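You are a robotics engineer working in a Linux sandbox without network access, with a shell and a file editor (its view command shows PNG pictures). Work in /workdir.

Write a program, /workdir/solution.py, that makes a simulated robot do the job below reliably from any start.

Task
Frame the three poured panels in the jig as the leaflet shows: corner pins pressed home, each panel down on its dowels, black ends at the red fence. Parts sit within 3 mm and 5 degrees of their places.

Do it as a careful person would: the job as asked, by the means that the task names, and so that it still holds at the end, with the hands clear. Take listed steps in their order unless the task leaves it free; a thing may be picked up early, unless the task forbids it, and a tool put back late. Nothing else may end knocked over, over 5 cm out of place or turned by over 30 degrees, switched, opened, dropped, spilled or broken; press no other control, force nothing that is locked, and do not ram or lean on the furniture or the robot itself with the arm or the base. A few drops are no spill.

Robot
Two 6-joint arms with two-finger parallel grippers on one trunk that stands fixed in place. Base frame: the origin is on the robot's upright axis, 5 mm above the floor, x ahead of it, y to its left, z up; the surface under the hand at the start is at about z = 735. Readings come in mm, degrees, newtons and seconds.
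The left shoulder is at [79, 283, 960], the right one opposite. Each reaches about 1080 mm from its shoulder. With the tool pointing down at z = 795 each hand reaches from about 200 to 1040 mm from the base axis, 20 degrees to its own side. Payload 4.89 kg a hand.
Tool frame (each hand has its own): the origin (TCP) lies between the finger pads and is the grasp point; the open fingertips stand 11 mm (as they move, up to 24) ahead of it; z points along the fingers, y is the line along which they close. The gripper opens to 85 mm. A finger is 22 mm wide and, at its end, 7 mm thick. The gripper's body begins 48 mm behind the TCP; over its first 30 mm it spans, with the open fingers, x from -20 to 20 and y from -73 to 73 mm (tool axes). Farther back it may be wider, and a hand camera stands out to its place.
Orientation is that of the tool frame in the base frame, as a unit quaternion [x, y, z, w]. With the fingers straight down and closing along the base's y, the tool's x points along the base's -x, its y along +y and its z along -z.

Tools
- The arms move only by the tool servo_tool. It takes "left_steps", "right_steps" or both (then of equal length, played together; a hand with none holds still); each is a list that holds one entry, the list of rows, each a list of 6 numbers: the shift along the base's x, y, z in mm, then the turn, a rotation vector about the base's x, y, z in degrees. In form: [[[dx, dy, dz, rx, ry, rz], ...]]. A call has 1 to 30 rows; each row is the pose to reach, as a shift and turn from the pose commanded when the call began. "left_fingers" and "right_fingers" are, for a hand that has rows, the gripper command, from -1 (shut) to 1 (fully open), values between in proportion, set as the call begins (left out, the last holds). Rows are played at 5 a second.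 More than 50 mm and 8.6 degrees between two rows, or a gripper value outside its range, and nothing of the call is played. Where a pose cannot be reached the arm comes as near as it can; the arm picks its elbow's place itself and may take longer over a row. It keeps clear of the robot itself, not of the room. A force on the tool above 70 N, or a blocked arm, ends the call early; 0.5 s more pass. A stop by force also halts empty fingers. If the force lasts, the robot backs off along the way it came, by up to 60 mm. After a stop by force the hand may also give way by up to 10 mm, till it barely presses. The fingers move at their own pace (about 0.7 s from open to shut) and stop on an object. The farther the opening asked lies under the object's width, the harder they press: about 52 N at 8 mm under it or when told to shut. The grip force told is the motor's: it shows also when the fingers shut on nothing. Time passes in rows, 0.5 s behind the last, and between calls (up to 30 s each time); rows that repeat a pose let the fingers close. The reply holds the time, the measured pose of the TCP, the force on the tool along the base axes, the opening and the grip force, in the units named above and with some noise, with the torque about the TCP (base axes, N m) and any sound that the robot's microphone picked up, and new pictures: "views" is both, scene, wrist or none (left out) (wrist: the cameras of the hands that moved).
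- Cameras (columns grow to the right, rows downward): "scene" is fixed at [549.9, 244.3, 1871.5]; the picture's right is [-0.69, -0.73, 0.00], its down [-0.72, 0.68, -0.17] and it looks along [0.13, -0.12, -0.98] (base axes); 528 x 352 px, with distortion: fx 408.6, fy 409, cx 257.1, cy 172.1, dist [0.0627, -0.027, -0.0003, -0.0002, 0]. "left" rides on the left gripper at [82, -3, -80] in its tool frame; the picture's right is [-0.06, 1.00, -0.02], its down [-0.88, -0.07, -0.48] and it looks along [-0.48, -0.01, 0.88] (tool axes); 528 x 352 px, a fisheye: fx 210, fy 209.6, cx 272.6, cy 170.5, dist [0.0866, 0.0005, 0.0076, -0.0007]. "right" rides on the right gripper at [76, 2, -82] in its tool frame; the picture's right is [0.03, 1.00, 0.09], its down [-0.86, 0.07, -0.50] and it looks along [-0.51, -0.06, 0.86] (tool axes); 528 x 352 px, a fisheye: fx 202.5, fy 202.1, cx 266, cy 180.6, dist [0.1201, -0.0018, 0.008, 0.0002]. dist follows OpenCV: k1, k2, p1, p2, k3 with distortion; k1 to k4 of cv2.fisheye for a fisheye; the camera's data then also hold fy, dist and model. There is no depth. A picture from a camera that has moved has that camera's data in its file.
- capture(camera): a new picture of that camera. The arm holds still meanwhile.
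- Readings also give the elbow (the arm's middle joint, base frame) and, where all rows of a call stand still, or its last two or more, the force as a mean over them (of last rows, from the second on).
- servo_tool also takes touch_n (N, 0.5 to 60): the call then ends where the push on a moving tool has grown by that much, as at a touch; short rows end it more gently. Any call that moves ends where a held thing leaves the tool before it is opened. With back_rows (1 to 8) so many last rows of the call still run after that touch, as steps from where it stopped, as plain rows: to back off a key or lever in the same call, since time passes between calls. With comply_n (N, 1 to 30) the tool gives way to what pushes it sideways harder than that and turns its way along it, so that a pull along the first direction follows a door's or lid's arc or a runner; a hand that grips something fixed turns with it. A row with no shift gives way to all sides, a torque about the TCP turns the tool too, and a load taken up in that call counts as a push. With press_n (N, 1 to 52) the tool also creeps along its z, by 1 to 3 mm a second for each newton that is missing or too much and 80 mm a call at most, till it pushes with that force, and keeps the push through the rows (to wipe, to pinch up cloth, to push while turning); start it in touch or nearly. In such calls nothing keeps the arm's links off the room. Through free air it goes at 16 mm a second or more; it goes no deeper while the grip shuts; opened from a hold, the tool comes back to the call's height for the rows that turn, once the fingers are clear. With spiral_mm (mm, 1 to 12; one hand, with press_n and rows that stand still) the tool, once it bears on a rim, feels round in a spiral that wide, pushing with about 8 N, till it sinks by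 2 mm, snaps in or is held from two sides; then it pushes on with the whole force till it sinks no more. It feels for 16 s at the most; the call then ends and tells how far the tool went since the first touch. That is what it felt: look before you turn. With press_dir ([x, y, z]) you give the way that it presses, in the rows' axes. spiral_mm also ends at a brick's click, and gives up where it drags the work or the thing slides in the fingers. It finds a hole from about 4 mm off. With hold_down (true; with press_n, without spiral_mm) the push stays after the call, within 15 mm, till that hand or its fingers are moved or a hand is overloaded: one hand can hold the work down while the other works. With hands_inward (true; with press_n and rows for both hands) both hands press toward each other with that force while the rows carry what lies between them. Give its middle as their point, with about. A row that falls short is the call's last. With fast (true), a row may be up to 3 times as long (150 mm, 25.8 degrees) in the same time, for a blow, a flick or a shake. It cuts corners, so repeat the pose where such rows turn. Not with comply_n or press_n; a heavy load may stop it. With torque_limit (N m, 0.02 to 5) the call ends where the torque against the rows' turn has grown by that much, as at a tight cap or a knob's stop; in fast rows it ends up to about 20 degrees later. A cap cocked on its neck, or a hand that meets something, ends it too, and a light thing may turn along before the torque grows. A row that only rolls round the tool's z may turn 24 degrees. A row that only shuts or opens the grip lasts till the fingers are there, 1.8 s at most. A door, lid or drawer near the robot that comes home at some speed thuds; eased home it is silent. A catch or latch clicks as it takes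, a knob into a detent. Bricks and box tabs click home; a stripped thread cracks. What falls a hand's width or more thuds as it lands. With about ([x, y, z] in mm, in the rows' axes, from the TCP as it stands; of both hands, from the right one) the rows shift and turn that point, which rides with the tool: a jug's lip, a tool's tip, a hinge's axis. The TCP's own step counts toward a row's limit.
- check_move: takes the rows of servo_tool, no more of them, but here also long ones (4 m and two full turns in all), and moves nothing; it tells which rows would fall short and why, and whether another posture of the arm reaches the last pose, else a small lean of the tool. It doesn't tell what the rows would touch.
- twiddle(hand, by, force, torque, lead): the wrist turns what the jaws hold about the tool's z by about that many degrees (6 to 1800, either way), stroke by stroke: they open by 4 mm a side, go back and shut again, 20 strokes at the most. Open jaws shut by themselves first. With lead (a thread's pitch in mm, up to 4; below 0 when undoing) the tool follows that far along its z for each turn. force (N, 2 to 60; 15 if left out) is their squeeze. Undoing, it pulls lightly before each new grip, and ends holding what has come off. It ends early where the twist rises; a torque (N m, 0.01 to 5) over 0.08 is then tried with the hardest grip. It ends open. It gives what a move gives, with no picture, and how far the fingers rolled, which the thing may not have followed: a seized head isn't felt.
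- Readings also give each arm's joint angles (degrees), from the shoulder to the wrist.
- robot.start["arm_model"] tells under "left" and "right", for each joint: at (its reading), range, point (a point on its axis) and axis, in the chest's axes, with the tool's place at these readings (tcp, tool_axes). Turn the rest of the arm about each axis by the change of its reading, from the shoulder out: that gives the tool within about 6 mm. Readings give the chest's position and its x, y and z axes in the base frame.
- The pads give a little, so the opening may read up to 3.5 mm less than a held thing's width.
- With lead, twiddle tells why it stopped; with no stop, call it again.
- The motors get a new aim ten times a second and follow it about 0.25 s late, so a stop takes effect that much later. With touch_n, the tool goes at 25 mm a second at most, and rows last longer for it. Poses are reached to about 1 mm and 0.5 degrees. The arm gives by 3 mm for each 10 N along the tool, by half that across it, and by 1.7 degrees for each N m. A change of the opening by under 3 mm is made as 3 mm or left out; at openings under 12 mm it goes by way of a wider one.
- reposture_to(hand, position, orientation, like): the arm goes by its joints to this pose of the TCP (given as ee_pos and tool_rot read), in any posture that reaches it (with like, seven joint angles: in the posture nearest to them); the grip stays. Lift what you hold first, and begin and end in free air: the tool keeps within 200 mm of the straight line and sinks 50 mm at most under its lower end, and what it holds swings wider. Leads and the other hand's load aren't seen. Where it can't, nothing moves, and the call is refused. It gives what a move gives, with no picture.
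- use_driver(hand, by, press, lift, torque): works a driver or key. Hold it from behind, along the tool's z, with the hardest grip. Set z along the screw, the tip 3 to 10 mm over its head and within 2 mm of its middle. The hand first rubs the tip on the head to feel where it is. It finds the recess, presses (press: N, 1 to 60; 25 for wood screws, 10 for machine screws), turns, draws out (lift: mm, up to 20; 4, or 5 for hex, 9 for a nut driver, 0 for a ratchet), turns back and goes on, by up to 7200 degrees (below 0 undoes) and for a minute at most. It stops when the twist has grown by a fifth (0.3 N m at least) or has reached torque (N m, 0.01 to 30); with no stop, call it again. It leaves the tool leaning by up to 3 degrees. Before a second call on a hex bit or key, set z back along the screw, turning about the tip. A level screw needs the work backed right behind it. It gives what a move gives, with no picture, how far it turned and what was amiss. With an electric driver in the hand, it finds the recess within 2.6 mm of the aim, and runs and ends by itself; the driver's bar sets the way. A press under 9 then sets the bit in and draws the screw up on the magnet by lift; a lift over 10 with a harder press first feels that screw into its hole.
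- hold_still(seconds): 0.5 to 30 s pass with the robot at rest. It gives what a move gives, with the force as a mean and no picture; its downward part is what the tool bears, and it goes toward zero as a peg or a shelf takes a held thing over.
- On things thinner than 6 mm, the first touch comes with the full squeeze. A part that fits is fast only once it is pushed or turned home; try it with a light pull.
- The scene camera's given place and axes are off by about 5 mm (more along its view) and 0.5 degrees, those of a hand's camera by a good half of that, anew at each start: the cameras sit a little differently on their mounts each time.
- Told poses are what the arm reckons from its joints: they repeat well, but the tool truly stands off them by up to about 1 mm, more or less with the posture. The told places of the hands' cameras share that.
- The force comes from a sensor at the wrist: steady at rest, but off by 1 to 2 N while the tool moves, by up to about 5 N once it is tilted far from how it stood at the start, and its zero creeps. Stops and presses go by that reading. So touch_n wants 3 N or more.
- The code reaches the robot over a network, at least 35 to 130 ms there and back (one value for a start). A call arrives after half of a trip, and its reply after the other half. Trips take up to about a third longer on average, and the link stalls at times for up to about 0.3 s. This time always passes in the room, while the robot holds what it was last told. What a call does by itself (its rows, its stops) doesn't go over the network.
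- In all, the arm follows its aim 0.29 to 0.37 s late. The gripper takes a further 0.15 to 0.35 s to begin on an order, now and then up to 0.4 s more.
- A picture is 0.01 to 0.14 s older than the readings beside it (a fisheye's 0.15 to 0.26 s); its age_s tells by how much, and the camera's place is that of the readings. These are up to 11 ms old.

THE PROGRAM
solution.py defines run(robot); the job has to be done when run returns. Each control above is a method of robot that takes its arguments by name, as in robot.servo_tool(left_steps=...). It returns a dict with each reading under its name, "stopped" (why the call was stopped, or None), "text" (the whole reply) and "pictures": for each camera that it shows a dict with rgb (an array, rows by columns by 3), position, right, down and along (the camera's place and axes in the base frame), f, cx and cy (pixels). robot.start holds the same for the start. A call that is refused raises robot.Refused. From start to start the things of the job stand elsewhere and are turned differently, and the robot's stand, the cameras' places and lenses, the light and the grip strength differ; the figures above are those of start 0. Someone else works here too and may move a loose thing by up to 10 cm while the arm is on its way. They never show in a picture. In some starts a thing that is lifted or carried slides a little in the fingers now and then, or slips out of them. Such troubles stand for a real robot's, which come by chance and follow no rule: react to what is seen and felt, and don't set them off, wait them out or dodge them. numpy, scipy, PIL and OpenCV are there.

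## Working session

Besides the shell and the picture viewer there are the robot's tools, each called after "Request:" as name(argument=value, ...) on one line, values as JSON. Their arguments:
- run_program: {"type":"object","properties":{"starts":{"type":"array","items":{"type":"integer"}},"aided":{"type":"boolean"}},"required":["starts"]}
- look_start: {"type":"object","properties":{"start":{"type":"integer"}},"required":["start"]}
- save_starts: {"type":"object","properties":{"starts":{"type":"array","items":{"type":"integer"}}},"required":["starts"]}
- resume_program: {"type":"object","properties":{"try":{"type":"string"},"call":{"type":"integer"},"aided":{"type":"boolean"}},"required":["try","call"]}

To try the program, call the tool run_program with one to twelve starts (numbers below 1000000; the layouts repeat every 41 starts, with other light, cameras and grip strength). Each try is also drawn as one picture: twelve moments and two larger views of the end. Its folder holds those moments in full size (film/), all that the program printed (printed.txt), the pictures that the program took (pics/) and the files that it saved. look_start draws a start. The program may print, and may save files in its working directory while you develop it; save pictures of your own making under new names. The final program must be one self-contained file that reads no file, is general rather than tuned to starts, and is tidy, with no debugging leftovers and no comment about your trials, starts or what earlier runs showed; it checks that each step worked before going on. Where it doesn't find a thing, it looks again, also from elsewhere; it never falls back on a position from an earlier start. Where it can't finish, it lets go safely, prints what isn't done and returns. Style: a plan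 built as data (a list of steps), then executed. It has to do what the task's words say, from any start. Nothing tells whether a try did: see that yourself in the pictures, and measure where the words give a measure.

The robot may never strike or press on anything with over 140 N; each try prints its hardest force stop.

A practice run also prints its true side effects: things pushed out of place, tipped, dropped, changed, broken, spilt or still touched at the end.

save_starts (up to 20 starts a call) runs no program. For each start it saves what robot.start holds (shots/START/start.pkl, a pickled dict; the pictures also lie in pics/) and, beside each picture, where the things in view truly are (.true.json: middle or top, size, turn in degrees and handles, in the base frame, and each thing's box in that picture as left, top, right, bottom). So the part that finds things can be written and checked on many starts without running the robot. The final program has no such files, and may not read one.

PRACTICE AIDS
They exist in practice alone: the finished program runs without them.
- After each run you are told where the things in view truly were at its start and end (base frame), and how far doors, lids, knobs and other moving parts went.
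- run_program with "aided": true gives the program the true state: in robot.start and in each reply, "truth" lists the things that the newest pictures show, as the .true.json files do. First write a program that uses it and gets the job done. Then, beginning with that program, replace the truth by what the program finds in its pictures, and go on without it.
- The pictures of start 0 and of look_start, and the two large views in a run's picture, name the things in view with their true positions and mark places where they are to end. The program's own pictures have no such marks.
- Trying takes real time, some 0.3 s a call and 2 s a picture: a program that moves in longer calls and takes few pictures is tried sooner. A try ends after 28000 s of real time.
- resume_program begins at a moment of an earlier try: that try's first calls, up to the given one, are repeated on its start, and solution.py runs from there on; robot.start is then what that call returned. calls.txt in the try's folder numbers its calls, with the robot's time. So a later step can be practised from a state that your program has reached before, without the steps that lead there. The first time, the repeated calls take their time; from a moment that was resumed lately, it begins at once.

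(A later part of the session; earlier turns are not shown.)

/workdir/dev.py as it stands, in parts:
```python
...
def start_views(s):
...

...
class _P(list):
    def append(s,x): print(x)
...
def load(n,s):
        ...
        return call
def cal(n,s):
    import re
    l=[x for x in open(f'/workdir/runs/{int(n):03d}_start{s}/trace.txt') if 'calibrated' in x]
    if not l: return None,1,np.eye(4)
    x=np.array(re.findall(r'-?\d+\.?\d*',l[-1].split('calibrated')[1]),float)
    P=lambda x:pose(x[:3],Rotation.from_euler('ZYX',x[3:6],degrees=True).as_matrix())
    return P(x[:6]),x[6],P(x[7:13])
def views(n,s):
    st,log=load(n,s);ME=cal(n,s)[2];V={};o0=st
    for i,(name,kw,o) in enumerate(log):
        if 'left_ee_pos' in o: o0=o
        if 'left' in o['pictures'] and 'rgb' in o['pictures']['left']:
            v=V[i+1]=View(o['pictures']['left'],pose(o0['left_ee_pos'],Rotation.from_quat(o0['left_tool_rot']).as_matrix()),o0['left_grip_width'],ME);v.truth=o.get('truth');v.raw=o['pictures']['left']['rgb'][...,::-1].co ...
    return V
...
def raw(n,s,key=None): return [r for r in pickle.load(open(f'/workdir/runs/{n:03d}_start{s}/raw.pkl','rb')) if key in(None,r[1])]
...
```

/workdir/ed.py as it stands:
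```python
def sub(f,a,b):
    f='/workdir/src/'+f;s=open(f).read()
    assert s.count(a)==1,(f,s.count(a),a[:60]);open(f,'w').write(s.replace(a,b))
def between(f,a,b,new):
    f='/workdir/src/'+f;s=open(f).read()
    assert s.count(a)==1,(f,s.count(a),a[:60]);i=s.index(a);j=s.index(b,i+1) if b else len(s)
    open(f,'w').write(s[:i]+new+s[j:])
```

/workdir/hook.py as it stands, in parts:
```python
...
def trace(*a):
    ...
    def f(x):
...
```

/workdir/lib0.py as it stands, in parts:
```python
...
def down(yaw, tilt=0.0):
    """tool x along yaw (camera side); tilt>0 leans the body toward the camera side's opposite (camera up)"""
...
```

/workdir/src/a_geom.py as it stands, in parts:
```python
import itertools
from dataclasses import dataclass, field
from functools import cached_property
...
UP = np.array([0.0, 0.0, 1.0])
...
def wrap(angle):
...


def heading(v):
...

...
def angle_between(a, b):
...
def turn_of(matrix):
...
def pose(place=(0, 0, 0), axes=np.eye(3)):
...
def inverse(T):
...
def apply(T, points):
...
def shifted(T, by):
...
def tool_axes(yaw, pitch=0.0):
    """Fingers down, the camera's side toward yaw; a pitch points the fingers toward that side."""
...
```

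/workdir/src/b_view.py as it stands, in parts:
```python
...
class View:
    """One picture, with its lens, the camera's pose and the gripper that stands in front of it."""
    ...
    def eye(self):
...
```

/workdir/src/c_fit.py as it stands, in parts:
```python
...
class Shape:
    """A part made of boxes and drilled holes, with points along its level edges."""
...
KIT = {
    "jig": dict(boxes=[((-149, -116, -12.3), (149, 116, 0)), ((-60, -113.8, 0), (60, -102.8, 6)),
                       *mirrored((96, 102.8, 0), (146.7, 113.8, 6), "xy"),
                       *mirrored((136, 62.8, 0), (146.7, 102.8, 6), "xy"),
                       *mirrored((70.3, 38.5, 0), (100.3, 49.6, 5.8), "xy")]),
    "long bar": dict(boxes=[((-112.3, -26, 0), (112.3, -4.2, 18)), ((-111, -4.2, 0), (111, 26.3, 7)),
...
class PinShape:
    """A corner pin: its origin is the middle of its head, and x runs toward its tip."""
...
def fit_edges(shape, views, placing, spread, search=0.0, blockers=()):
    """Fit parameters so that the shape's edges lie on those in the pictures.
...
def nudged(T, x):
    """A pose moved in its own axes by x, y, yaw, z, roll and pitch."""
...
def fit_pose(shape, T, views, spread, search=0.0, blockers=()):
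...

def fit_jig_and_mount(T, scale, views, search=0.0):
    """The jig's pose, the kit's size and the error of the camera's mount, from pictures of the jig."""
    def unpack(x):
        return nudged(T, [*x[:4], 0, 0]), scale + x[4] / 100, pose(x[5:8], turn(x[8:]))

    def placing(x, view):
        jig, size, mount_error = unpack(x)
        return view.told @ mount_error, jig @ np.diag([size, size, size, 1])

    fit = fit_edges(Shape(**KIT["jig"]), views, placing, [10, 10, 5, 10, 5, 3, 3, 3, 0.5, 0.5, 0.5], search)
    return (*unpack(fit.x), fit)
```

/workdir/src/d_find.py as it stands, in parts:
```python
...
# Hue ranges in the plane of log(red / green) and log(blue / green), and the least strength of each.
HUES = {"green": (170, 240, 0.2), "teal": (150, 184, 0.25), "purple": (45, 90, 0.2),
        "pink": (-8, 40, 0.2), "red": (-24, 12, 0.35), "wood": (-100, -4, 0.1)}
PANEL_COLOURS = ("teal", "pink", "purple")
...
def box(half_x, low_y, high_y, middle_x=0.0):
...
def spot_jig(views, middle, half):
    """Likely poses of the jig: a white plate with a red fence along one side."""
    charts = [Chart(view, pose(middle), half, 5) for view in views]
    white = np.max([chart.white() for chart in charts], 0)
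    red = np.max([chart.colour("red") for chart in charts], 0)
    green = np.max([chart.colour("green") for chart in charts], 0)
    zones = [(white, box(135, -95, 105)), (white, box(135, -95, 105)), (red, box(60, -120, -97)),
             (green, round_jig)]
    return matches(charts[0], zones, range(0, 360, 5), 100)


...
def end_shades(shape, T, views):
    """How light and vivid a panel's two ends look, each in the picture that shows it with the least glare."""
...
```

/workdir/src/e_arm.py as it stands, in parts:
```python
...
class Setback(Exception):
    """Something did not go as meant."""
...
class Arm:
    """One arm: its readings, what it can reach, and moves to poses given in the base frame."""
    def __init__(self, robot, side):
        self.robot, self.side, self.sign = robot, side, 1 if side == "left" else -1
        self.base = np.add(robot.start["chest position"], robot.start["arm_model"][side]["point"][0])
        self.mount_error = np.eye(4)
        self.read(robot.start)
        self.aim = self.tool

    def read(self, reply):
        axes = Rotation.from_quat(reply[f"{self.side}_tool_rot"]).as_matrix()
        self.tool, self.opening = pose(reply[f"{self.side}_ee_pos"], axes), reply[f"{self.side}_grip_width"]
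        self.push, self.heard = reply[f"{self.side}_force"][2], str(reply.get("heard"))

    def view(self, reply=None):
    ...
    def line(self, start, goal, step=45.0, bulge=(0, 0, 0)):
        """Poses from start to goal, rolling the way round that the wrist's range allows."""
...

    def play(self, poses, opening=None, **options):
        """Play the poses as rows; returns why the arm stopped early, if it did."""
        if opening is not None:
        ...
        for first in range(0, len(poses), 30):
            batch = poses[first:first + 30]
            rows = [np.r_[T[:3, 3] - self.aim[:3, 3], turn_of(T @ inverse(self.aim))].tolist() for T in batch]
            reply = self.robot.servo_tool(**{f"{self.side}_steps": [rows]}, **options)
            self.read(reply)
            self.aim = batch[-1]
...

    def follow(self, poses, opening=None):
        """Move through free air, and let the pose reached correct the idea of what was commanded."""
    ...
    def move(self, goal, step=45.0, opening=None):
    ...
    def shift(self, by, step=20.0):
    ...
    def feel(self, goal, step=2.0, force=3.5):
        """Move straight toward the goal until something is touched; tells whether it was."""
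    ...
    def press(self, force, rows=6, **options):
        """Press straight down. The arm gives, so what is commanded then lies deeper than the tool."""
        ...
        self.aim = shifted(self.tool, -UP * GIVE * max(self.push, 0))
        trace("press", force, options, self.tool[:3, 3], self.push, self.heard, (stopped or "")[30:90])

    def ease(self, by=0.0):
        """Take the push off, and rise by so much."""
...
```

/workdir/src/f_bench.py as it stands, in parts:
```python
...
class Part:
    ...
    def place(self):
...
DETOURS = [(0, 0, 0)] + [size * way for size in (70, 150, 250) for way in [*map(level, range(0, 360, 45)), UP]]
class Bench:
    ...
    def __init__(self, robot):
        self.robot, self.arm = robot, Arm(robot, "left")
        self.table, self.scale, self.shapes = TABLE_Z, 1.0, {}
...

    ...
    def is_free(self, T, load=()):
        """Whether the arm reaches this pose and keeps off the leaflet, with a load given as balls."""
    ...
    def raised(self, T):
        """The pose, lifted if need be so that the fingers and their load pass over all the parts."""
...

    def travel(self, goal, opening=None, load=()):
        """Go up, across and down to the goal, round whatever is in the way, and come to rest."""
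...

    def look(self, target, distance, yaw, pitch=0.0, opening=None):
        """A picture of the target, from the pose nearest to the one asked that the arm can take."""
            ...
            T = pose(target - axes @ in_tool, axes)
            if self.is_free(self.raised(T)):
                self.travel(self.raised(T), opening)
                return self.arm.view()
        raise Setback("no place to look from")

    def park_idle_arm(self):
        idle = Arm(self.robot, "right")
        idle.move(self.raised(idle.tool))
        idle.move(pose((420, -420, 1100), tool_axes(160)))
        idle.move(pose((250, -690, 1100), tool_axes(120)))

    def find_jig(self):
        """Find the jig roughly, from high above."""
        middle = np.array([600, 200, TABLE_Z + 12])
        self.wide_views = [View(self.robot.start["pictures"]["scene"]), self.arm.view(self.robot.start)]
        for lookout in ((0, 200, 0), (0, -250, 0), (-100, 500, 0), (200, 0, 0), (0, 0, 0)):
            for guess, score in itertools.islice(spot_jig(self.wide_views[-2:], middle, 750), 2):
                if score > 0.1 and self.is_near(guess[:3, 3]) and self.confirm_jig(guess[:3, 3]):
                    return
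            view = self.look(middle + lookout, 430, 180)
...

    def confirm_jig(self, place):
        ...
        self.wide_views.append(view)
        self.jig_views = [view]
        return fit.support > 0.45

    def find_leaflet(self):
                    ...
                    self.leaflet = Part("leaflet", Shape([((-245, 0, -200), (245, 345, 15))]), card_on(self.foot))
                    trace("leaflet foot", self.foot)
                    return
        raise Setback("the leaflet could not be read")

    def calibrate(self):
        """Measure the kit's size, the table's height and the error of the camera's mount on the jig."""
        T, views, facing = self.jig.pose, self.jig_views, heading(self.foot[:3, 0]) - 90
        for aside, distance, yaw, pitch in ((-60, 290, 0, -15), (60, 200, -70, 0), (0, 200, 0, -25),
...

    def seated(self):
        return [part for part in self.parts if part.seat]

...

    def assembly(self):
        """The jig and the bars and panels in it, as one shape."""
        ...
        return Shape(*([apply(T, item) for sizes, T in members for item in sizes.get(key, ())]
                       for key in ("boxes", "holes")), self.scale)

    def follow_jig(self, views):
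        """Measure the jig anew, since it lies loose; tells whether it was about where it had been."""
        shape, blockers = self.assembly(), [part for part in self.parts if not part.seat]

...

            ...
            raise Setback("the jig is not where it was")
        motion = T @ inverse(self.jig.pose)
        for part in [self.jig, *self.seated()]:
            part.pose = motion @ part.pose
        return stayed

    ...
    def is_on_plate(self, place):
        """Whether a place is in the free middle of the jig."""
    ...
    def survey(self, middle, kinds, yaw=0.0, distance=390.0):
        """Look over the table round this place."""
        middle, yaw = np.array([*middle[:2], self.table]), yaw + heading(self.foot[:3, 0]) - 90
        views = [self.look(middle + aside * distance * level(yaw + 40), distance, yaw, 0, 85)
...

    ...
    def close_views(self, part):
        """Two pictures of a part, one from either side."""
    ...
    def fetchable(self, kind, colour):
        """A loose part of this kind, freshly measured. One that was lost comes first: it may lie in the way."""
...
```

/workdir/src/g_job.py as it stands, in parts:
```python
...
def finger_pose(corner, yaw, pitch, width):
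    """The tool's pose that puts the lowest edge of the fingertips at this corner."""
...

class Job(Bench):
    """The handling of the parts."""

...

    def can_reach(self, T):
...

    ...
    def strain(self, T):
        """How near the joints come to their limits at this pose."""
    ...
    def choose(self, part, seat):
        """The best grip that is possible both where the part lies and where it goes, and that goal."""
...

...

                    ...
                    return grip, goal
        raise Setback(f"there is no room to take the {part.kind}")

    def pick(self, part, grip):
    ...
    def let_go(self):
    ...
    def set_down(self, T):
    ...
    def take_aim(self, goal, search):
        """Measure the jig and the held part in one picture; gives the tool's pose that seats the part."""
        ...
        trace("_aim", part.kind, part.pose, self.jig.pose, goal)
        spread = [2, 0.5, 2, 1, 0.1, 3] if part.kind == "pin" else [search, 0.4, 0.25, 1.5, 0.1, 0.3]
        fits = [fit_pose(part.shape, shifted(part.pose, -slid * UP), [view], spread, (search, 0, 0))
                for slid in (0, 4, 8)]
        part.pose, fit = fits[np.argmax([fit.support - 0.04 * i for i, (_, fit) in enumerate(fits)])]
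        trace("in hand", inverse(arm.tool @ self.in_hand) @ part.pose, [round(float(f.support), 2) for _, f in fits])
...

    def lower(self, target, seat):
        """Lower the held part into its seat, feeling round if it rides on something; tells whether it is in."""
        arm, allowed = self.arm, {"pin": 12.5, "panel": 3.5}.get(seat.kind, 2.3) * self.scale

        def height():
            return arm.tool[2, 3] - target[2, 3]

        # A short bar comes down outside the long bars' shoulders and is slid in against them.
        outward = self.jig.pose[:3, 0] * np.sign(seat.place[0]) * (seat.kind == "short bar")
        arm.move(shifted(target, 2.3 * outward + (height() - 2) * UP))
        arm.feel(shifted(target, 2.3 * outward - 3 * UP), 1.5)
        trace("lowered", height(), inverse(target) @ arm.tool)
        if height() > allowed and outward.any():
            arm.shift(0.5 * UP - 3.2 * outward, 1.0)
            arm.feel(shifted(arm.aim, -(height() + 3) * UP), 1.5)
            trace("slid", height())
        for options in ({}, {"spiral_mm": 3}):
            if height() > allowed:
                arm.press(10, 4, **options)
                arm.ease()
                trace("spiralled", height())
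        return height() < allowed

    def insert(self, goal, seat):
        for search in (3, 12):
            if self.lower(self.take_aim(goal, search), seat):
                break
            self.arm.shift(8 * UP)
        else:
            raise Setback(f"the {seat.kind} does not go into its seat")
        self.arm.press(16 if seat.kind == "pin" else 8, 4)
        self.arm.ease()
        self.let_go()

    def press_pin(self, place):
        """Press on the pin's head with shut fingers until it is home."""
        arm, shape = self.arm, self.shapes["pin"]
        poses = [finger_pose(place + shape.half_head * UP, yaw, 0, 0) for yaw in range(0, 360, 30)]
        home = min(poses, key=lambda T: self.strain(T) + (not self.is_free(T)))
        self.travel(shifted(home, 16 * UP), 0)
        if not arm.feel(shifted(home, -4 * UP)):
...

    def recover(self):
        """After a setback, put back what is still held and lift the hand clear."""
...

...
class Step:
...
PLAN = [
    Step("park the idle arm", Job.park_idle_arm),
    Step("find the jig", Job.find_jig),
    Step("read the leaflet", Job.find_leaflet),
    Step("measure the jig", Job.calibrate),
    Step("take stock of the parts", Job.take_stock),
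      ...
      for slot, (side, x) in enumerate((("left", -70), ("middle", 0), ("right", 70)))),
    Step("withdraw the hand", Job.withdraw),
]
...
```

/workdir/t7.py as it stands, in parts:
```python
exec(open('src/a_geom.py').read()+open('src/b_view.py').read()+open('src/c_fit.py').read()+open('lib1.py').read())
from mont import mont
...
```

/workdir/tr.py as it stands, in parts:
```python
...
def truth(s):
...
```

View /workdir/runs/016_start19/floor.png

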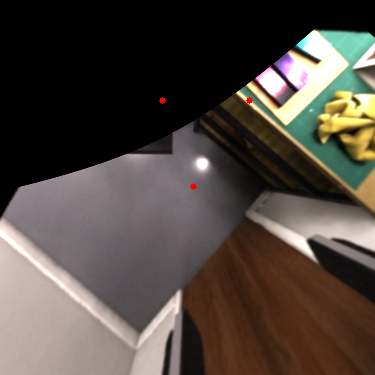

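```bash
cd /workdir && cat > e1.py <<'E'
from ed import *
sub('d_find.py','''HUES = {"green": (170, 240, 0.2), "teal": (150, 184, 0.25), "purple": (45, 90, 0.2),
        "pink": (-8, 40, 0.2), "red": (-24, 12, 0.35), "wood": (-100, -4, 0.1)}''','''HUES = {"green": (148, 242, 0.2), "teal": (140, 190, 0.25), "purple": (44, 100, 0.2),
        "pink": (-12, 40, 0.2), "red": (-32, 32, 0.38), "wood": (-100, -4, 0.1)}''')
sub('d_find.py','''(red, box(60, -120, -97)),
             (green, round_jig)]''','''(red, box(60, -120, -97)),
             (1 - red, box(60, -145, -126)), (green, round_jig)]''')
sub('c_fit.py','def fit_jig_and_mount(T, scale, views, search=0.0):','def fit_jig_and_mount(shape, T, scale, views, search, blockers):')
sub('c_fit.py','''fit_edges(Shape(**KIT["jig"]), views, placing, [10, 10, 5, 10, 5, 3, 3, 3, 0.5, 0.5, 0.5], search)''','''fit_edges(shape, views, placing, [10, 10, 5, 10, 5, 3, 3, 3, 0.5, 0.5, 0.5], search, blockers)''')
sub('e_arm.py','''    def play(self''','''    def steps(self, poses):
        rows = [np.r_[T[:3, 3] - self.aim[:3, 3], turn_of(T @ inverse(self.aim))].tolist() for T in poses]
        return {f"{self.side}_steps": [rows]}

    def meets_robot(self, poses):
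        """Whether the other arm or the trunk is in the way of these poses."""
        some = [poses[i] for i in np.linspace(0, len(poses) - 1, 15).round().astype(int)]
        return "would meet" in self.robot.check_move(**self.steps(some))["text"]

    def play(self''')
between('e_arm.py','''            rows = [np.r_[T[:3, 3] - self.aim[:3, 3], turn_of(T @ inverse(self.aim))].tolist() for T in batch]''','''            self.read(reply)''','''            reply = self.robot.servo_tool(**self.steps(batch), **options)
''')
sub('e_arm.py','''        self.read(robot.start)
''','''        self.ready = pose((420, self.sign * 420, 1100), tool_axes(-self.sign * 160))
        self.parked = [pose((250, self.sign * 690, 1100), tool_axes(-self.sign * 120)),
                       pose((40, self.sign * 775, 1040), tool_axes(-self.sign * 90))]
        self.snaps = 0
        self.read(robot.start)
''')
sub('e_arm.py','''        self.push, self.heard = reply[f"{self.side}_force"][2], str(reply.get("heard"))
''','''        self.push = reply[f"{self.side}_force"][2]
        self.snaps += "snap" in str(reply.get("heard"))
''')
sub('e_arm.py','self.push, self.heard, (stopped or "")[30:90])','self.push, f"snaps {self.snaps}", (stopped or "")[30:90])')
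sub('f_bench.py','self.robot, self.arm = robot, Arm(robot, "left")','self.robot, self.arm, self.idle = robot, Arm(robot, "left"), Arm(robot, "right")')
between('f_bench.py','    def travel(','    def look(','''    def route(self, goal, load=()):
        """Poses that go up, across and down to the goal, round whatever is in the way, and come to rest."""
        arm = self.arm
        start, end = self.raised(arm.aim), self.raised(goal)
        ways = (arm.line(start, end, 25 if load else 45, bulge) for bulge in DETOURS)
        for across in itertools.islice((way for way in ways if all(self.is_free(T, load) for T in way[:-1])), 3):
            poses = arm.line(arm.aim, start, 25) + across + arm.line(end, goal, 20) + [goal]
            if not arm.meets_robot(poses):
                return poses
        return None

    def travel(self, goal, opening=None, load=()):
        poses = self.route(goal, load)
        if not poses:
            raise Setback("no free way for the arm")
        self.arm.follow(poses, opening)

''')
sub('f_bench.py','''            if self.is_free(self.raised(T)):
                self.travel(self.raised(T), opening)
''','''            if self.is_free(self.raised(T)) and (poses := self.route(self.raised(T))):
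                self.arm.follow(poses, opening)
''')
between('f_bench.py','    def park_idle_arm','    def find_jig','''    def park_idle_arm(self):
        for T in (self.raised(self.idle.aim), self.idle.ready, *self.idle.parked):
            self.idle.move(T)

    def change_arms(self):
        trace("change arms")
        self.travel(self.arm.ready)
        self.arm, self.idle = self.idle, self.arm
        self.park_idle_arm()
        for T in (self.arm.parked[0], self.arm.ready):
            self.arm.move(T)
        self.calibrate()

''')
sub('f_bench.py','''        self.jig_views = [view]
''','')
between('f_bench.py','''        T, views, facing = self.jig.pose''','    def seated','''        shape, T, scale, views = self.assembly(1.0), self.jig.pose, self.scale, []
        for aside, distance, yaw, pitch in ((0, 400, 0, 0), (-60, 290, 0, -15), (60, 200, -70, 0), (0, 200, 0, -25),
                                            (-60, 200, 70, 30)):
            views.append(self.look(T[:3, 3] + aside * self.foot[:3, 0], distance, self.facing + yaw, pitch, 85))
            for search in (4, 0):
                T, scale, mount_error, fit = fit_jig_and_mount(shape, T, scale, views, search, self.unseated())
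        trace("calibrated", T, scale, mount_error, fit.support, self.arm.side)
        if fit.support < 0.5:
            raise Setback("the jig could not be measured")
        self.move_jig(T)
        self.scale, self.table, self.arm.mount_error = scale, T[2, 3] - 12 * scale, mount_error
        self.shapes = {"pin": PinShape(scale), **{kind: Shape(**sizes, scale=scale) for kind, sizes in KIT.items()}}
        self.jig.shape = self.shapes["jig"]

    def move_jig(self, T):
        motion = T @ inverse(self.jig.pose)
        for part in [self.jig, *self.seated()]:
            part.pose = motion @ part.pose

    def unseated(self):
        return [part for part in self.parts if not part.seat]

''')
sub('f_bench.py','''                    trace("leaflet foot", self.foot)
''','''                    self.facing = heading(self.foot[:3, 0]) - 90
                    trace("leaflet foot", self.foot)
''')
sub('f_bench.py','yaw + heading(self.foot[:3, 0]) - 90','yaw + self.facing')
sub('f_bench.py','def assembly(self):','def assembly(self, scale):')
sub('f_bench.py','''("boxes", "holes")), self.scale)''','''("boxes", "holes")), scale)''')
sub('f_bench.py','self.assembly(), [part for part in self.parts if not part.seat]','self.assembly(self.scale), self.unseated()')
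sub('f_bench.py','''        motion = T @ inverse(self.jig.pose)
        for part in [self.jig, *self.seated()]:
            part.pose = motion @ part.pose
        return stayed''','''        self.move_jig(T)
        return stayed''')
sub('a_geom.py','import itertools\n','import copy\nimport itertools\n')
sub('g_job.py','''        raise Setback(f"there is no room to take the {part.kind}")
''','''        return None, None

    def suits_other_arm(self, part, seat, grip):
        """Whether the idle arm can go on with a part where the working one, with this grip, gets no further."""
        if grip and (grip.final or not self.is_on_plate(part.place)):
            return False
        other = copy.copy(self)
        other.arm = self.idle
        other_grip, _ = other.choose(part, seat)
        return other_grip is not None and (other_grip.final or grip is None)
''')
between('g_job.py','''        spread = [2, 0.5, 2, 1''','''        part.pose, fit = fits[np.argmax''','''        # The part may have slid down in the fingers, but only a panel is wide enough to show how far.
        slides = (0, 4, 8) if part.kind == "panel" else (0,)
        spread, scan = [search, 0.4, 0.25, 0.5 * len(slides), 0.1, 0.3], (search, 0, 0)
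        if part.kind == "pin":
            spread, scan = [0.5, 0.5, 2, 1, 0.1, 3], 0
        fits = [fit_pose(part.shape, shifted(part.pose, -slid * UP), [view], spread, scan) for slid in slides]
''')
between('g_job.py','    def lower(','    def recover','''    def lower(self, target, seat):
        """Lower the held part into its seat, feeling round if it rides on something; tells whether it is in."""
        arm, (deep_enough, may_ride, may_bind) = self.arm, np.multiply(HEIGHTS[seat.kind], self.scale)

        def height():
            return arm.tool[2, 3] - target[2, 3]

        # A short bar comes down outside the long bars' shoulders and is slid in against them.
        outward = self.jig.pose[:3, 0] * np.sign(seat.place[0]) * (seat.kind == "short bar")
        arm.move(shifted(target, 2.3 * outward + (height() - 2) * UP))
        arm.feel(shifted(target, 2.3 * outward - 3 * UP), 1.5)
        trace("lowered", height(), inverse(target) @ arm.tool)
        if height() > may_ride and outward.any():
            arm.shift(0.5 * UP - 3.2 * outward, 1.0)
            arm.feel(shifted(arm.aim, -(height() + 3) * UP), 1.5)
            trace("slid", height())
        arm.press(10, 4)
        if height() > may_ride:
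            arm.ease()
            arm.press(10, 4, spiral_mm=3)
            trace("spiralled", height())
        for force in (20, 30, 42):
            if deep_enough < height() < may_bind:
                arm.press(force)
        trace("pressed", height())
        is_in = height() < deep_enough
        arm.ease()
        return is_in

    def insert(self, goal, seat):
        for search in (3, 12):
            if self.lower(self.take_aim(goal, search), seat):
                self.let_go()
                return
            self.arm.shift(8 * UP, 4)
        raise Setback(f"the {seat.kind} does not go into its seat")

    def press_pin(self, place):
        """Press on a pin's head with shut fingers until it snaps; gives how far the head then stands proud."""
        arm, top = self.arm, place + self.shapes["pin"].half_head * UP
        poses = [finger_pose(top, yaw, pitch, 0) for pitch in (0, 12, 24, 34) for yaw in range(0, 360, 15)]
        home = min(poses, key=lambda T: self.strain(T) + angle_between(T[:3, 2], -UP) + 99 * (not self.can_reach(T)))
        self.travel(shifted(home, 18 * UP), 0)
        if not arm.feel(shifted(home, -3 * UP)):
            raise Setback("the pin is not in its hole")
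        trace("pin proud", arm.tool[2, 3] - home[2, 3])
        for force in (15, 28, 40, 52, 52):
            arm.press(force)
            if arm.snaps:
                break
        proud = arm.tool[2, 3] - home[2, 3]
        trace("pin pressed", proud)
        arm.ease(15)
        return proud

    def seat_pose(self, part, seat):
        """The seat's pose, the way round that is nearest to the part's."""
        return min((self.jig.pose @ T for T in seat.poses(self.scale)),
                   key=lambda T: angle_between(T[:3, 0], part.pose[:3, 0]))

    def is_in(self, part, seat):
        """Whether a part, as last measured, lies in the seat; a pin need not be home yet."""
        home = self.seat_pose(part, seat)
        if part.kind == "pin":
            off = part.place - home[:3, 3]
            return part.pose[2, 0] < -0.7 and np.hypot(*off[:2]) < 4 and off[2] < 10
        ends = np.array([(0.85 * x, 0, 0) for x in (part.shape.low[0], part.shape.high[0])])
        errors = apply(inverse(home) @ part.pose, ends) - ends
        return abs(errors).max() < 2.6 and angle_between(part.pose[:3, 2], UP) < 4 and part.shades[0] <= part.shades[1]

    def inspect(self, part, seat, views):
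        """Whether pictures from two sides show a bar or panel down in its seat."""
        home = self.seat_pose(part, seat)
        trace("_inspect", part.kind, home, self.jig.pose, [(p.kind, p.pose) for p in self.seated()])
        pitch, roll = np.degrees(3.5 / part.shape.high[:2])
        guesses = [(0, 0, 0), (7, 0, 0), (3.5, 0, pitch), (3.5, 0, -pitch), (3, roll, 0), (3, -roll, 0)]
        blockers = [other for other in (self.jig, *self.seated()) if other is not part]
        fits = [fit_pose(part.shape, nudged(home, [0, 0, 0, *guess]), views, [3, 3, 1.5, 3, 1.5, 1.5], 3, blockers)
                for guess in guesses]
        part.pose, fit = fits[np.argmax([fit.support - 0.03 * (i > 0) for i, (_, fit) in enumerate(fits)])]
        trace("inspected", inverse(home) @ part.pose, [round(float(f.support), 2) for _, f in fits])
        if part.kind == "panel":
            part.shades = np.minimum(part.shades, end_shades(part.shape, part.pose, views))
        return fit.support > 0.55 and self.is_in(part, seat)

    def bring(self, seat):
        """Bring the right part into a seat; gives it, and whether it was seen to lie there already."""
        colour = "" if seat.slot is None else self.colours[seat.slot]
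        for _ in range(4):
            part = self.fetchable(seat.kind, colour)
            if self.is_in(part, seat):
                return part, True
            grip, goal = self.choose(part, seat)
            if self.suits_other_arm(part, seat, grip):
                self.change_arms()
            elif grip is None:
                raise Setback(f"there is no room to take the {part.kind}")
            elif grip.final:
                self.pick(part, grip)
                self.insert(goal, seat)
                return part, False
            else:
                self.pick(part, grip)
                self.set_down(self.jig.pose @ goal)
        raise Setback(f"no grip was found that seats the {seat.kind}")

    def fill(self, seat):
        """Fetch the part for a seat, put it in, and check that it is home."""
        if self.arm.side != "left":
            self.change_arms()
        self.arm.snaps = self.idle.snaps = 0
        part, seen = self.bring(seat)
        if seat.kind == "pin":
            part.pose = self.seat_pose(part, seat)
            proud = self.press_pin(part.place)
            is_home = proud < 2.5 if self.arm.snaps else seen and proud < 1
        elif not (is_home := seen):
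            views = self.close_views(part)
            self.follow_jig(views)
            is_home = self.inspect(part, seat, views)
        if not is_home:
            raise Setback(f"the {seat.kind} is not down in its seat")
        part.seat = seat

    def check_panels(self):
        """Look at the finished frame, and seat anew any panel that is no longer down."""
        panels = [part for part in self.seated() if part.kind == "panel"]
        views = [self.look(self.jig.place, 200, heading(self.jig.pose[:3, 0]), pitch, 85) for pitch in (-26, 24)]
        self.follow_jig(views)
        for part in panels:
            if not self.inspect(part, part.seat, views):
                part.seat = None
        for step in PLAN:
            if step.action is Job.fill and all(part.seat != step.arguments[0] for part in self.parts):
                self.fill(*step.arguments)

''')
sub('g_job.py','''class Job(Bench):''','''# Heights of a held part over its seat: below the first it is in, above the second it may ride on a rim,
# and below the third it may merely be a tight fit.
HEIGHTS = {"long bar": (2.3, 2.3, 0), "short bar": (2.5, 2.5, 0), "panel": (3.5, 3.5, 7), "pin": (7.5, 14.2, 14.2)}


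class Job(Bench):''')
sub('g_job.py','''    Step("withdraw the hand"''','''    Step("check the panels", Job.check_panels, tries=3),
    Step("withdraw the hand"''')
s=open('/workdir/dev.py').read()
i=s.index('def cal(');j=s.index('def bgr')
s=s[:i]+'''def cal(n,s):
    r=raw(n,s,'calibrated');r=[x for x in r if x[0]<40]
    return r[-1][2:5] if r else (None,1,np.eye(4))
def views(n,s):
    st,log=load(n,s);C=raw(n,s,'calibrated');V={};o0=st
    for i,(name,kw,o) in enumerate(log):
        if 'left_ee_pos' in o: o0=o
        for c in ('left','right'):
          if c in o['pictures'] and 'rgb' in o['pictures'][c]:
            ME=([np.eye(4)]+[r[4] for r in C if r[0]<=i+1])[-1]
            v=V[i+1]=View(o['pictures'][c],pose(o0[c+'_ee_pos'],Rotation.from_quat(o0[c+'_tool_rot']).as_matrix()),o0[c+'_grip_width'],ME);v.truth=o.get('truth');v.raw=o['pictures'][c]['rgb'][...,::-1].copy()
    return V
'''+s[j:]
open('/workdir/dev.py','w').write(s)
E
python3 e1.py && sh build.sh && cat > ev.py <<'E'
import sys,glob,re
for d in sorted(glob.glob(f'/workdir/runs/{int(sys.argv[1]):03d}_start*'),key=lambda d:int(d.split('start')[1])):
    L=open(d+'/trace.txt').read()
    print(d.split('start')[1],'spirals',len(re.findall('spiral_mm',L)),'| proud',*[f'{float(x):.0f}' for x in re.findall(r'pin pr\w+ (\S+)',L)],'| weak',*[f'{a}:{b[:2]}{c[:4]}' for a,b,c in re.findall(r'\[(\d+)\] examined (\w+).*?\] (-?[\d.]+)',L) if float(c)<.62],'| jig',min(re.findall(r'\] jig \[.*?\] ([\d.]+)',L),default=0),'| insp',min(re.findall(r'inspected \[.*?\] \[([\d.]+)',L),default=0),'| SB',*re.findall(r'\[(\d+)\] SETBACK',L),'| arms'*('change arms' in L))
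E
cat > t12.py <<'E'
from dev import *
import os
bad=[];sc=[]
for s in sorted(map(int,os.listdir('shots'))):
    V=start_views(s);j=[t for t in tr.truth(s) if 'jig' in t['name']][0]
    R=list(itertools.islice(spot_jig([V['scene'],V['left']],np.array([600,200,747]),750),2))
    T,q=R[0];ok=np.linalg.norm((T[:3,3]-j['centre'])[:2])<40 and abs(wrap(heading(T[:3,0])-j['yaw']))<15
    sc.append((q,R[1][1]))
    if not ok or q<.12: bad.append((s,bool(ok),round(float(q),2)))
print(bad,np.percentile(sc,[0,10,50,100],axis=0).T)
E
python3 t12.py
```

```text
[] [[0.2  0.35 0.49 0.77]
 [0.04 0.06 0.08 0.19]]
```

Request:
run_program(starts=[19,27,20,22], aided=true)

```text
start 19: the program ran to its end; ended at 680 s after 439 calls; force stops 1, the hardest at 70 N; side effects: none; picture: runs/017_start19/film.png
truly, at the start (base frame, mm): framing jig middle [697.0, 5.0, 743.0], turned -119.0 degrees; long frame bar middle [876.0, 258.0, 749.0], turned 132.0 degrees; short frame bar middle [1009.0, 319.0, 749.0], turned -41.0 degrees; long frame bar middle [837.0, 203.0, 749.0], turned 132.0 degrees; short frame bar middle [950.0, 294.0, 749.0], turned 130.0 degrees; pink poured panel middle [450.0, -349.0, 749.0], turned 45.0 degrees; purple poured panel middle [498.0, -304.0, 749.0], turned -135.0 degrees; teal poured panel middle [545.0, -229.0, 749.0], turned -118.0 degrees; corner pin middle [427.0, -48.0, 740.0], turned 100.0 degrees; corner pin middle [362.0, -103.0, 740.0], turned 61.0 degrees; corner pin middle [380.0, -184.0, 755.0], turned 125.0 degrees; corner pin middle [335.0, -138.0, 740.0], turned -74.0 degrees; yellow towel middle [690.0, -464.0, 758.0], its own corners [[640.0, -372.0, 756.0], [621.0, -489.0, 735.0], [775.0, -516.0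, 735.0], [686.0, -374.0, 735.0]], 19% lying open; framing leaflet middle [913.0, -203.0, 864.0], turned -132.0 degrees; panel board middle [490.0, -268.0, 746.0], turned -135.0 degrees; frame bar board middle [908.0, 266.0, 737.0], turned -138.0 degrees
truly, at the end (base frame, mm): framing jig middle [698.0, 4.0, 743.0], turned -119.0 degrees; long frame bar middle [764.0, -33.0, 755.0], turned 61.0 degrees; short frame bar middle [636.0, -104.0, 755.0], turned 151.0 degrees; long frame bar middle [631.0, 42.0, 755.0], turned -119.0 degrees; short frame bar middle [759.0, 113.0, 755.0], turned -29.0 degrees; pink poured panel middle [732.0, 65.0, 762.0], turned -119.0 degrees; purple poured panel middle [697.0, 5.0, 762.0], turned -120.0 degrees; teal poured panel middle [663.0, -56.0, 762.0], turned -119.0 degrees; corner pin middle [679.0, 158.0, 760.0], turned -153.0 degrees; corner pin middle [839.0, 68.0, 760.0], turned 122.0 degrees; corner pin middle [557.0, -59.0, 760.0], turned 139.0 degrees; corner pin middle [716.0, -149.0, 760.0], turned 109.0 degrees; framing leaflet middle [913.0, -203.0, 864.0], turned -132.0 degrees; frame bar board middle [908.0, 266.0, 737.0], turned -138.0 degrees; teal t-shirt middle [1136.0, 116.0, 766.0], its own corners (two of the hem, then the upper outer ends) [[1073.0, 164.0, 735.0], [1134.0, 124.0, 735.0], [1110.0, 9.0, 735.0], [1144.0, 210.0, 735.0]], the middle of its top edge [1185.0, 45.0, 739.0], 20% lying open
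Setback (seat the long bar at the fence): stopped in row 4 (left hand): the held thing left the tool; the commanded pose is now the measured one
Done: the frame is pinned and the three panels are seated.

start 27: the program ran to its end; ended at 968 s after 593 calls; force stops 1, the hardest at 70 N; side effects: none; picture: runs/017_start27/film.png
truly, at the start (base frame, mm): framing jig middle [828.0, 73.0, 755.0], turned -133.0 degrees; long frame bar middle [979.0, 329.0, 761.0], turned 147.0 degrees; short frame bar middle [1089.0, 429.0, 761.0], turned 145.0 degrees; long frame bar middle [943.0, 268.0, 761.0], turned 144.0 degrees; short frame bar middle [1034.0, 381.0, 761.0], turned 160.0 degrees; teal poured panel middle [644.0, -199.0, 761.0], turned -107.0 degrees; pink poured panel middle [609.0, -283.0, 761.0], turned 96.0 degrees; purple poured panel middle [672.0, -96.0, 761.0], turned 46.0 degrees; corner pin middle [627.0, -8.0, 759.0], turned -19.0 degrees; corner pin middle [502.0, -60.0, 754.0], turned 175.0 degrees; corner pin middle [521.0, -124.0, 759.0], turned 42.0 degrees; corner pin middle [437.0, -116.0, 751.0], turned -52.0 degrees; panel board middle [615.0, -162.0, 759.0], turned -126.0 degrees; yellow towel middle [822.0, -399.0, 770.0], its own corners [[769.0, -308.0, 768.0], [754.0, -426.0, 747.0], [909.0, -448.0, 747.0], [816.0, -310.0, 747.0]], 19% lying open
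truly, at the end (base frame, mm): framing jig middle [829.0, 72.0, 755.0], turned -133.0 degrees; long frame bar middle [885.0, 20.0, 767.0], turned 47.0 degrees; short frame bar middle [914.0, 163.0, 767.0], turned 137.0 degrees; long frame bar middle [774.0, 124.0, 767.0], turned -133.0 degrees; short frame bar middle [744.0, -18.0, 767.0], turned -43.0 degrees; teal poured panel middle [877.0, 123.0, 774.0], turned -133.0 degrees; pink poured panel middle [829.0, 72.0, 774.0], turned -133.0 degrees; purple poured panel middle [782.0, 21.0, 774.0], turned -133.0 degrees; corner pin middle [847.0, 225.0, 772.0], turned 140.0 degrees; corner pin middle [981.0, 101.0, 772.0], turned 151.0 degrees; corner pin middle [678.0, 44.0, 772.0], turned 164.0 degrees; corner pin middle [811.0, -81.0, 772.0], turned 105.0 degrees; framing leaflet middle [1094.0, -133.0, 888.0], turned -127.0 degrees; frame bar board middle [999.0, 344.0, 749.0], turned -126.0 degrees; panel board middle [615.0, -162.0, 759.0], turned -126.0 degrees
Setback (seat the far long bar): the fingers met something beside the long bar
Setback (seat the near left pin): stopped in row 22 (left hand): the held thing left the tool; the commanded pose is now the measured one
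Setback (seat the near left pin): the pin is not square between the fingers
Setback (seat the near left pin): the pin is not down in its seat
Done: the frame is pinned and the three panels are seated.

start 20: the program ran to its end; ended at 814 s after 539 calls; force stops 0; side effects: none; picture: runs/017_start20/film.png
truly, at the start (base frame, mm): framing jig middle [755.0, -42.0, 748.0], turned 146.0 degrees; long frame bar middle [927.0, 212.0, 754.0], turned 133.0 degrees; short frame bar middle [1010.0, 280.0, 754.0], turned 140.0 degrees; long frame bar middle [868.0, 139.0, 754.0], turned 139.0 degrees; short frame bar middle [993.0, 235.0, 754.0], turned 137.0 degrees; teal poured panel middle [589.0, -203.0, 754.0], turned 38.0 degrees; pink poured panel middle [434.0, -383.0, 748.0], turned 48.0 degrees; purple poured panel middle [542.0, -279.0, 754.0], turned 62.0 degrees; corner pin middle [551.0, -93.0, 747.0], turned -155.0 degrees; corner pin middle [459.0, -188.0, 751.0], turned -54.0 degrees; corner pin middle [340.0, -196.0, 746.0], turned -76.0 degrees; corner pin middle [414.0, -251.0, 751.0], turned -32.0 degrees; yellow towel middle [703.0, -512.0, 764.0], its own corners [[658.0, -416.0, 761.0], [633.0, -533.0, 740.0], [786.0, -568.0, 740.0], [704.0, -422.0, 740.0]], 19% lying open; panel board middle [528.0, -247.0, 751.0], turned -129.0 degrees
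truly, at the end (base frame, mm): framing jig middle [756.0, -43.0, 748.0], turned 146.0 degrees; long frame bar middle [716.0, -104.0, 760.0], turned -34.0 degrees; short frame bar middle [658.0, 23.0, 759.0], turned 56.0 degrees; long frame bar middle [797.0, 17.0, 760.0], turned 146.0 degrees; short frame bar middle [855.0, -109.0, 760.0], turned -124.0 degrees; teal poured panel middle [812.0, -81.0, 766.0], turned 146.0 degrees; pink poured panel middle [757.0, -43.0, 766.0], turned 146.0 degrees; purple poured panel middle [701.0, -6.0, 766.0], turned 147.0 degrees; corner pin middle [904.0, -37.0, 764.0], turned -32.0 degrees; corner pin middle [807.0, -182.0, 764.0], turned 121.0 degrees; corner pin middle [610.0, -49.0, 764.0], turned -134.0 degrees; corner pin middle [706.0, 96.0, 764.0], turned -159.0 degrees; framing leaflet middle [941.0, -276.0, 863.0], turned -140.0 degrees; frame bar board middle [933.0, 206.0, 742.0], turned -130.0 degrees; panel board middle [528.0, -247.0, 751.0], turned -129.0 degrees
Setback (seat the long bar at the fence): the long bar is not down in its seat
Setback (seat the right short bar): stopped in row 9 (left hand): the held thing left the tool; the commanded pose is now the measured one
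Done: the frame is pinned and the three panels are seated.

start 22: the program ran to its end; ended at 720 s after 459 calls; force stops 0; side effects: none; picture: runs/017_start22/film.png
truly, at the start (base frame, mm): framing jig middle [668.0, 7.0, 755.0], turned -50.0 degrees; long frame bar middle [883.0, 240.0, 762.0], turned 146.0 degrees; short frame bar middle [961.0, 322.0, 762.0], turned 134.0 degrees; long frame bar middle [828.0, 167.0, 762.0], turned -50.0 degrees; short frame bar middle [948.0, 267.0, 762.0], turned 140.0 degrees; pink poured panel middle [401.0, -388.0, 760.0], turned 149.0 degrees; purple poured panel middle [541.0, -243.0, 761.0], turned 42.0 degrees; teal poured panel middle [510.0, -334.0, 761.0], turned 59.0 degrees; corner pin middle [486.0, -77.0, 752.0], turned -55.0 degrees; corner pin middle [407.0, -226.0, 759.0], turned -163.0 degrees; corner pin middle [414.0, -245.0, 759.0], turned 45.0 degrees; corner pin middle [340.0, -296.0, 759.0], turned -65.0 degrees; yellow towel middle [646.0, -487.0, 771.0], its own corners [[600.0, -392.0, 769.0], [576.0, -509.0, 748.0], [729.0, -543.0, 748.0], [646.0, -397.0, 748.0]], 19% lying open; panel board middle [481.0, -277.0, 759.0], turned -135.0 degrees; frame bar board middle [896.0, 235.0, 750.0], turned -130.0 degrees; framing leaflet middle [933.0, -247.0, 872.0], turned -135.0 degrees
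truly, at the end (base frame, mm): framing jig middle [667.0, 7.0, 755.0], turned -50.0 degrees; long frame bar middle [722.0, 52.0, 767.0], turned 130.0 degrees; short frame bar middle [743.0, -83.0, 767.0], turned 40.0 degrees; long frame bar middle [613.0, -40.0, 767.0], turned -50.0 degrees; short frame bar middle [592.0, 96.0, 767.0], turned 40.0 degrees; pink poured panel middle [626.0, 57.0, 773.0], turned -50.0 degrees; purple poured panel middle [668.0, 6.0, 773.0], turned -50.0 degrees; teal poured panel middle [710.0, -45.0, 773.0], turned -50.0 degrees; corner pin middle [527.0, 41.0, 772.0], turned -157.0 degrees; corner pin middle [658.0, 151.0, 771.0], turned 129.0 degrees; corner pin middle [677.0, -138.0, 771.0], turned 37.0 degrees; corner pin middle [808.0, -28.0, 771.0], turned 119.0 degrees; framing leaflet middle [933.0, -247.0, 872.0], turned -135.0 degrees; frame bar board middle [896.0, 235.0, 750.0], turned -130.0 degrees; teal t-shirt middle [1117.0, 74.0, 779.0], its own corners (two of the hem, then the upper outer ends) [[1056.0, 124.0, 748.0], [1114.0, 82.0, 748.0], [1086.0, -32.0, 748.0], [1129.0, 167.0, 748.0]], the middle of its top edge [1163.0, 1.0, 752.0], 20% lying open
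Setback (seat the far long bar): the long bar is not down in its seat
Done: the frame is pinned and the three panels are seated.
```

```bash
cd /workdir && ls && wc -l src/*.py hook.py && cat build.sh hook.py ev.py tt.py cc.py
```

```text
build.sh
cc.py
dev.py
e1.py
ed.py
ev.py
ex1.py
ex2.py
ex3.py
ex4.py
ex5.py
ex6.py
geo.py
hook.py
lib0.py
lib1.py
mont.py
o.png
o1.png
pics
pp.py
runs
shots
solution.py
src
start0
t1.py
t10.py
t11.py
t12.py
t13.py
t2.py
t3.py
t4.py
t5.py
t6.py
t7.py
t8.py
t9.py
tj.py
tr.py
tt.py
v
   76 src/a_geom.py
   96 src/b_view.py
  224 src/c_fit.py
  284 src/d_find.py
  144 src/e_arm.py
  364 src/f_bench.py
  418 src/g_job.py
   34 hook.py
 1640 total
cd /workdir; cat src/*.py hook.py > solution.py; python3 -c "import ast;ast.parse(open('solution.py').read())"


import pickle, time, zlib
np.set_printoptions(precision=2, suppress=True, linewidth=200)
LOG = []
RAW = []
def trace(*a):
    RAW.append((len(LOG), *[x if not isinstance(x, Exception) else str(x) for x in a]))
    if a[0].startswith("_"): return
    def f(x):
        if isinstance(x, np.ndarray) and x.shape == (4, 4):
            return np.r_[x[:3, 3], Rotation.from_matrix(x[:3, :3]).as_euler('ZYX', degrees=True)]
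        return round(float(x), 3) if isinstance(x, (float, np.floating)) else x
    import warnings
    with warnings.catch_warnings():
        warnings.simplefilter('ignore'); TRACE.append(' '.join(map(str, [f'[{len(LOG)}]', *map(f, a)])))
TRACE = []
class Logged:
    def __init__(s, robot): s.r = robot; s.start = robot.start; s.Refused = robot.Refused
    def __getattr__(s, name):
        def call(**kw):
            o = getattr(s.r, name)(**kw); LOG.append((name, kw, dict(o))); return o
        return call
_run = run
def run(robot):
    t = time.time(); c = time.process_time()
    try: _run(Logged(robot))
    finally:
        trace('real', time.time() - t, 'cpu', time.process_time() - c)
        open('trace.txt', 'w').write('\n'.join(TRACE) + '\n')
        for _, _, o in LOG:
            o['pictures'] = {k: {a: b for a, b in p.items() if a != 'rgb'} for k, p in (o.get('pictures') or {}).items()}
        pickle.dump(RAW, open('raw.pkl', 'wb'))
        pickle.dump((dict(robot.start), LOG), open('log.pkl', 'wb'))
import sys,glob,re
for d in sorted(glob.glob(f'/workdir/runs/{int(sys.argv[1]):03d}_start*'),key=lambda d:int(d.split('start')[1])):
    L=open(d+'/trace.txt').read()
    print(d.split('start')[1],'spirals',len(re.findall('spiral_mm',L)),'| proud',*[f'{float(x):.0f}' for x in re.findall(r'pin pr\w+ (\S+)',L)],'| weak',*[f'{a}:{b[:2]}{c[:4]}' for a,b,c in re.findall(r'\[(\d+)\] examined (\w+).*?\] (-?[\d.]+)',L) if float(c)<.62],'| jig',min(re.findall(r'\] jig \[.*?\] ([\d.]+)',L),default=0),'| insp',min(re.findall(r'inspected \[.*?\] \[([\d.]+)',L),default=0),'| SB',*re.findall(r'\[(\d+)\] SETBACK',L),'| arms'*('change arms' in L))
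import sys,re
n,s,a,b=map(int,sys.argv[1:5])
for l in open(f'/workdir/runs/{n:03d}_start{s}/trace.txt'):
    m=re.match(r'\[(\d+)\]',l)
    if m and a<=int(m[1])<=b and (len(sys.argv)<6 or re.search(sys.argv[5],l)):
        l=re.sub(r'(\d{2,}\.\d)\d',r'\1',l).replace('[3. 3.]','').replace('the commanded pose is now the measured one','').replace('it sank and bears again, or is held from two sides; the comm','sank')
        print(re.sub(r' +',' ',l).replace('[ ','[').strip()[:150])
import pickle,sys,numpy as np
np.set_printoptions(precision=1,suppress=True,linewidth=200)
n,s,a,b=map(int,sys.argv[1:5]);st,log=pickle.load(open(f'/workdir/runs/{n:03d}_start{s}/log.pkl','rb'))
for i in range(a,b+1):
    nm,kw,o=log[i-1];rows=kw.get('left_steps',[[]])[0]
    print(i,nm[:5],len(rows),np.array(rows[-1]) if rows else '',{k:(round(v,2) if isinstance(v,float) else v) for k,v in kw.items() if k not in('left_steps','camera','press_dir')},o.get('clock'),o.get('left_ee_pos'),'F',o.get('left_force'),'M',o.get('left_wrist_torque'),o.get('left_grip_width'),o.get('heard') or '',(o.get('stopped') or '')[:70],o.get('left_joint angles') if len(sys.argv)>5 else '')
```

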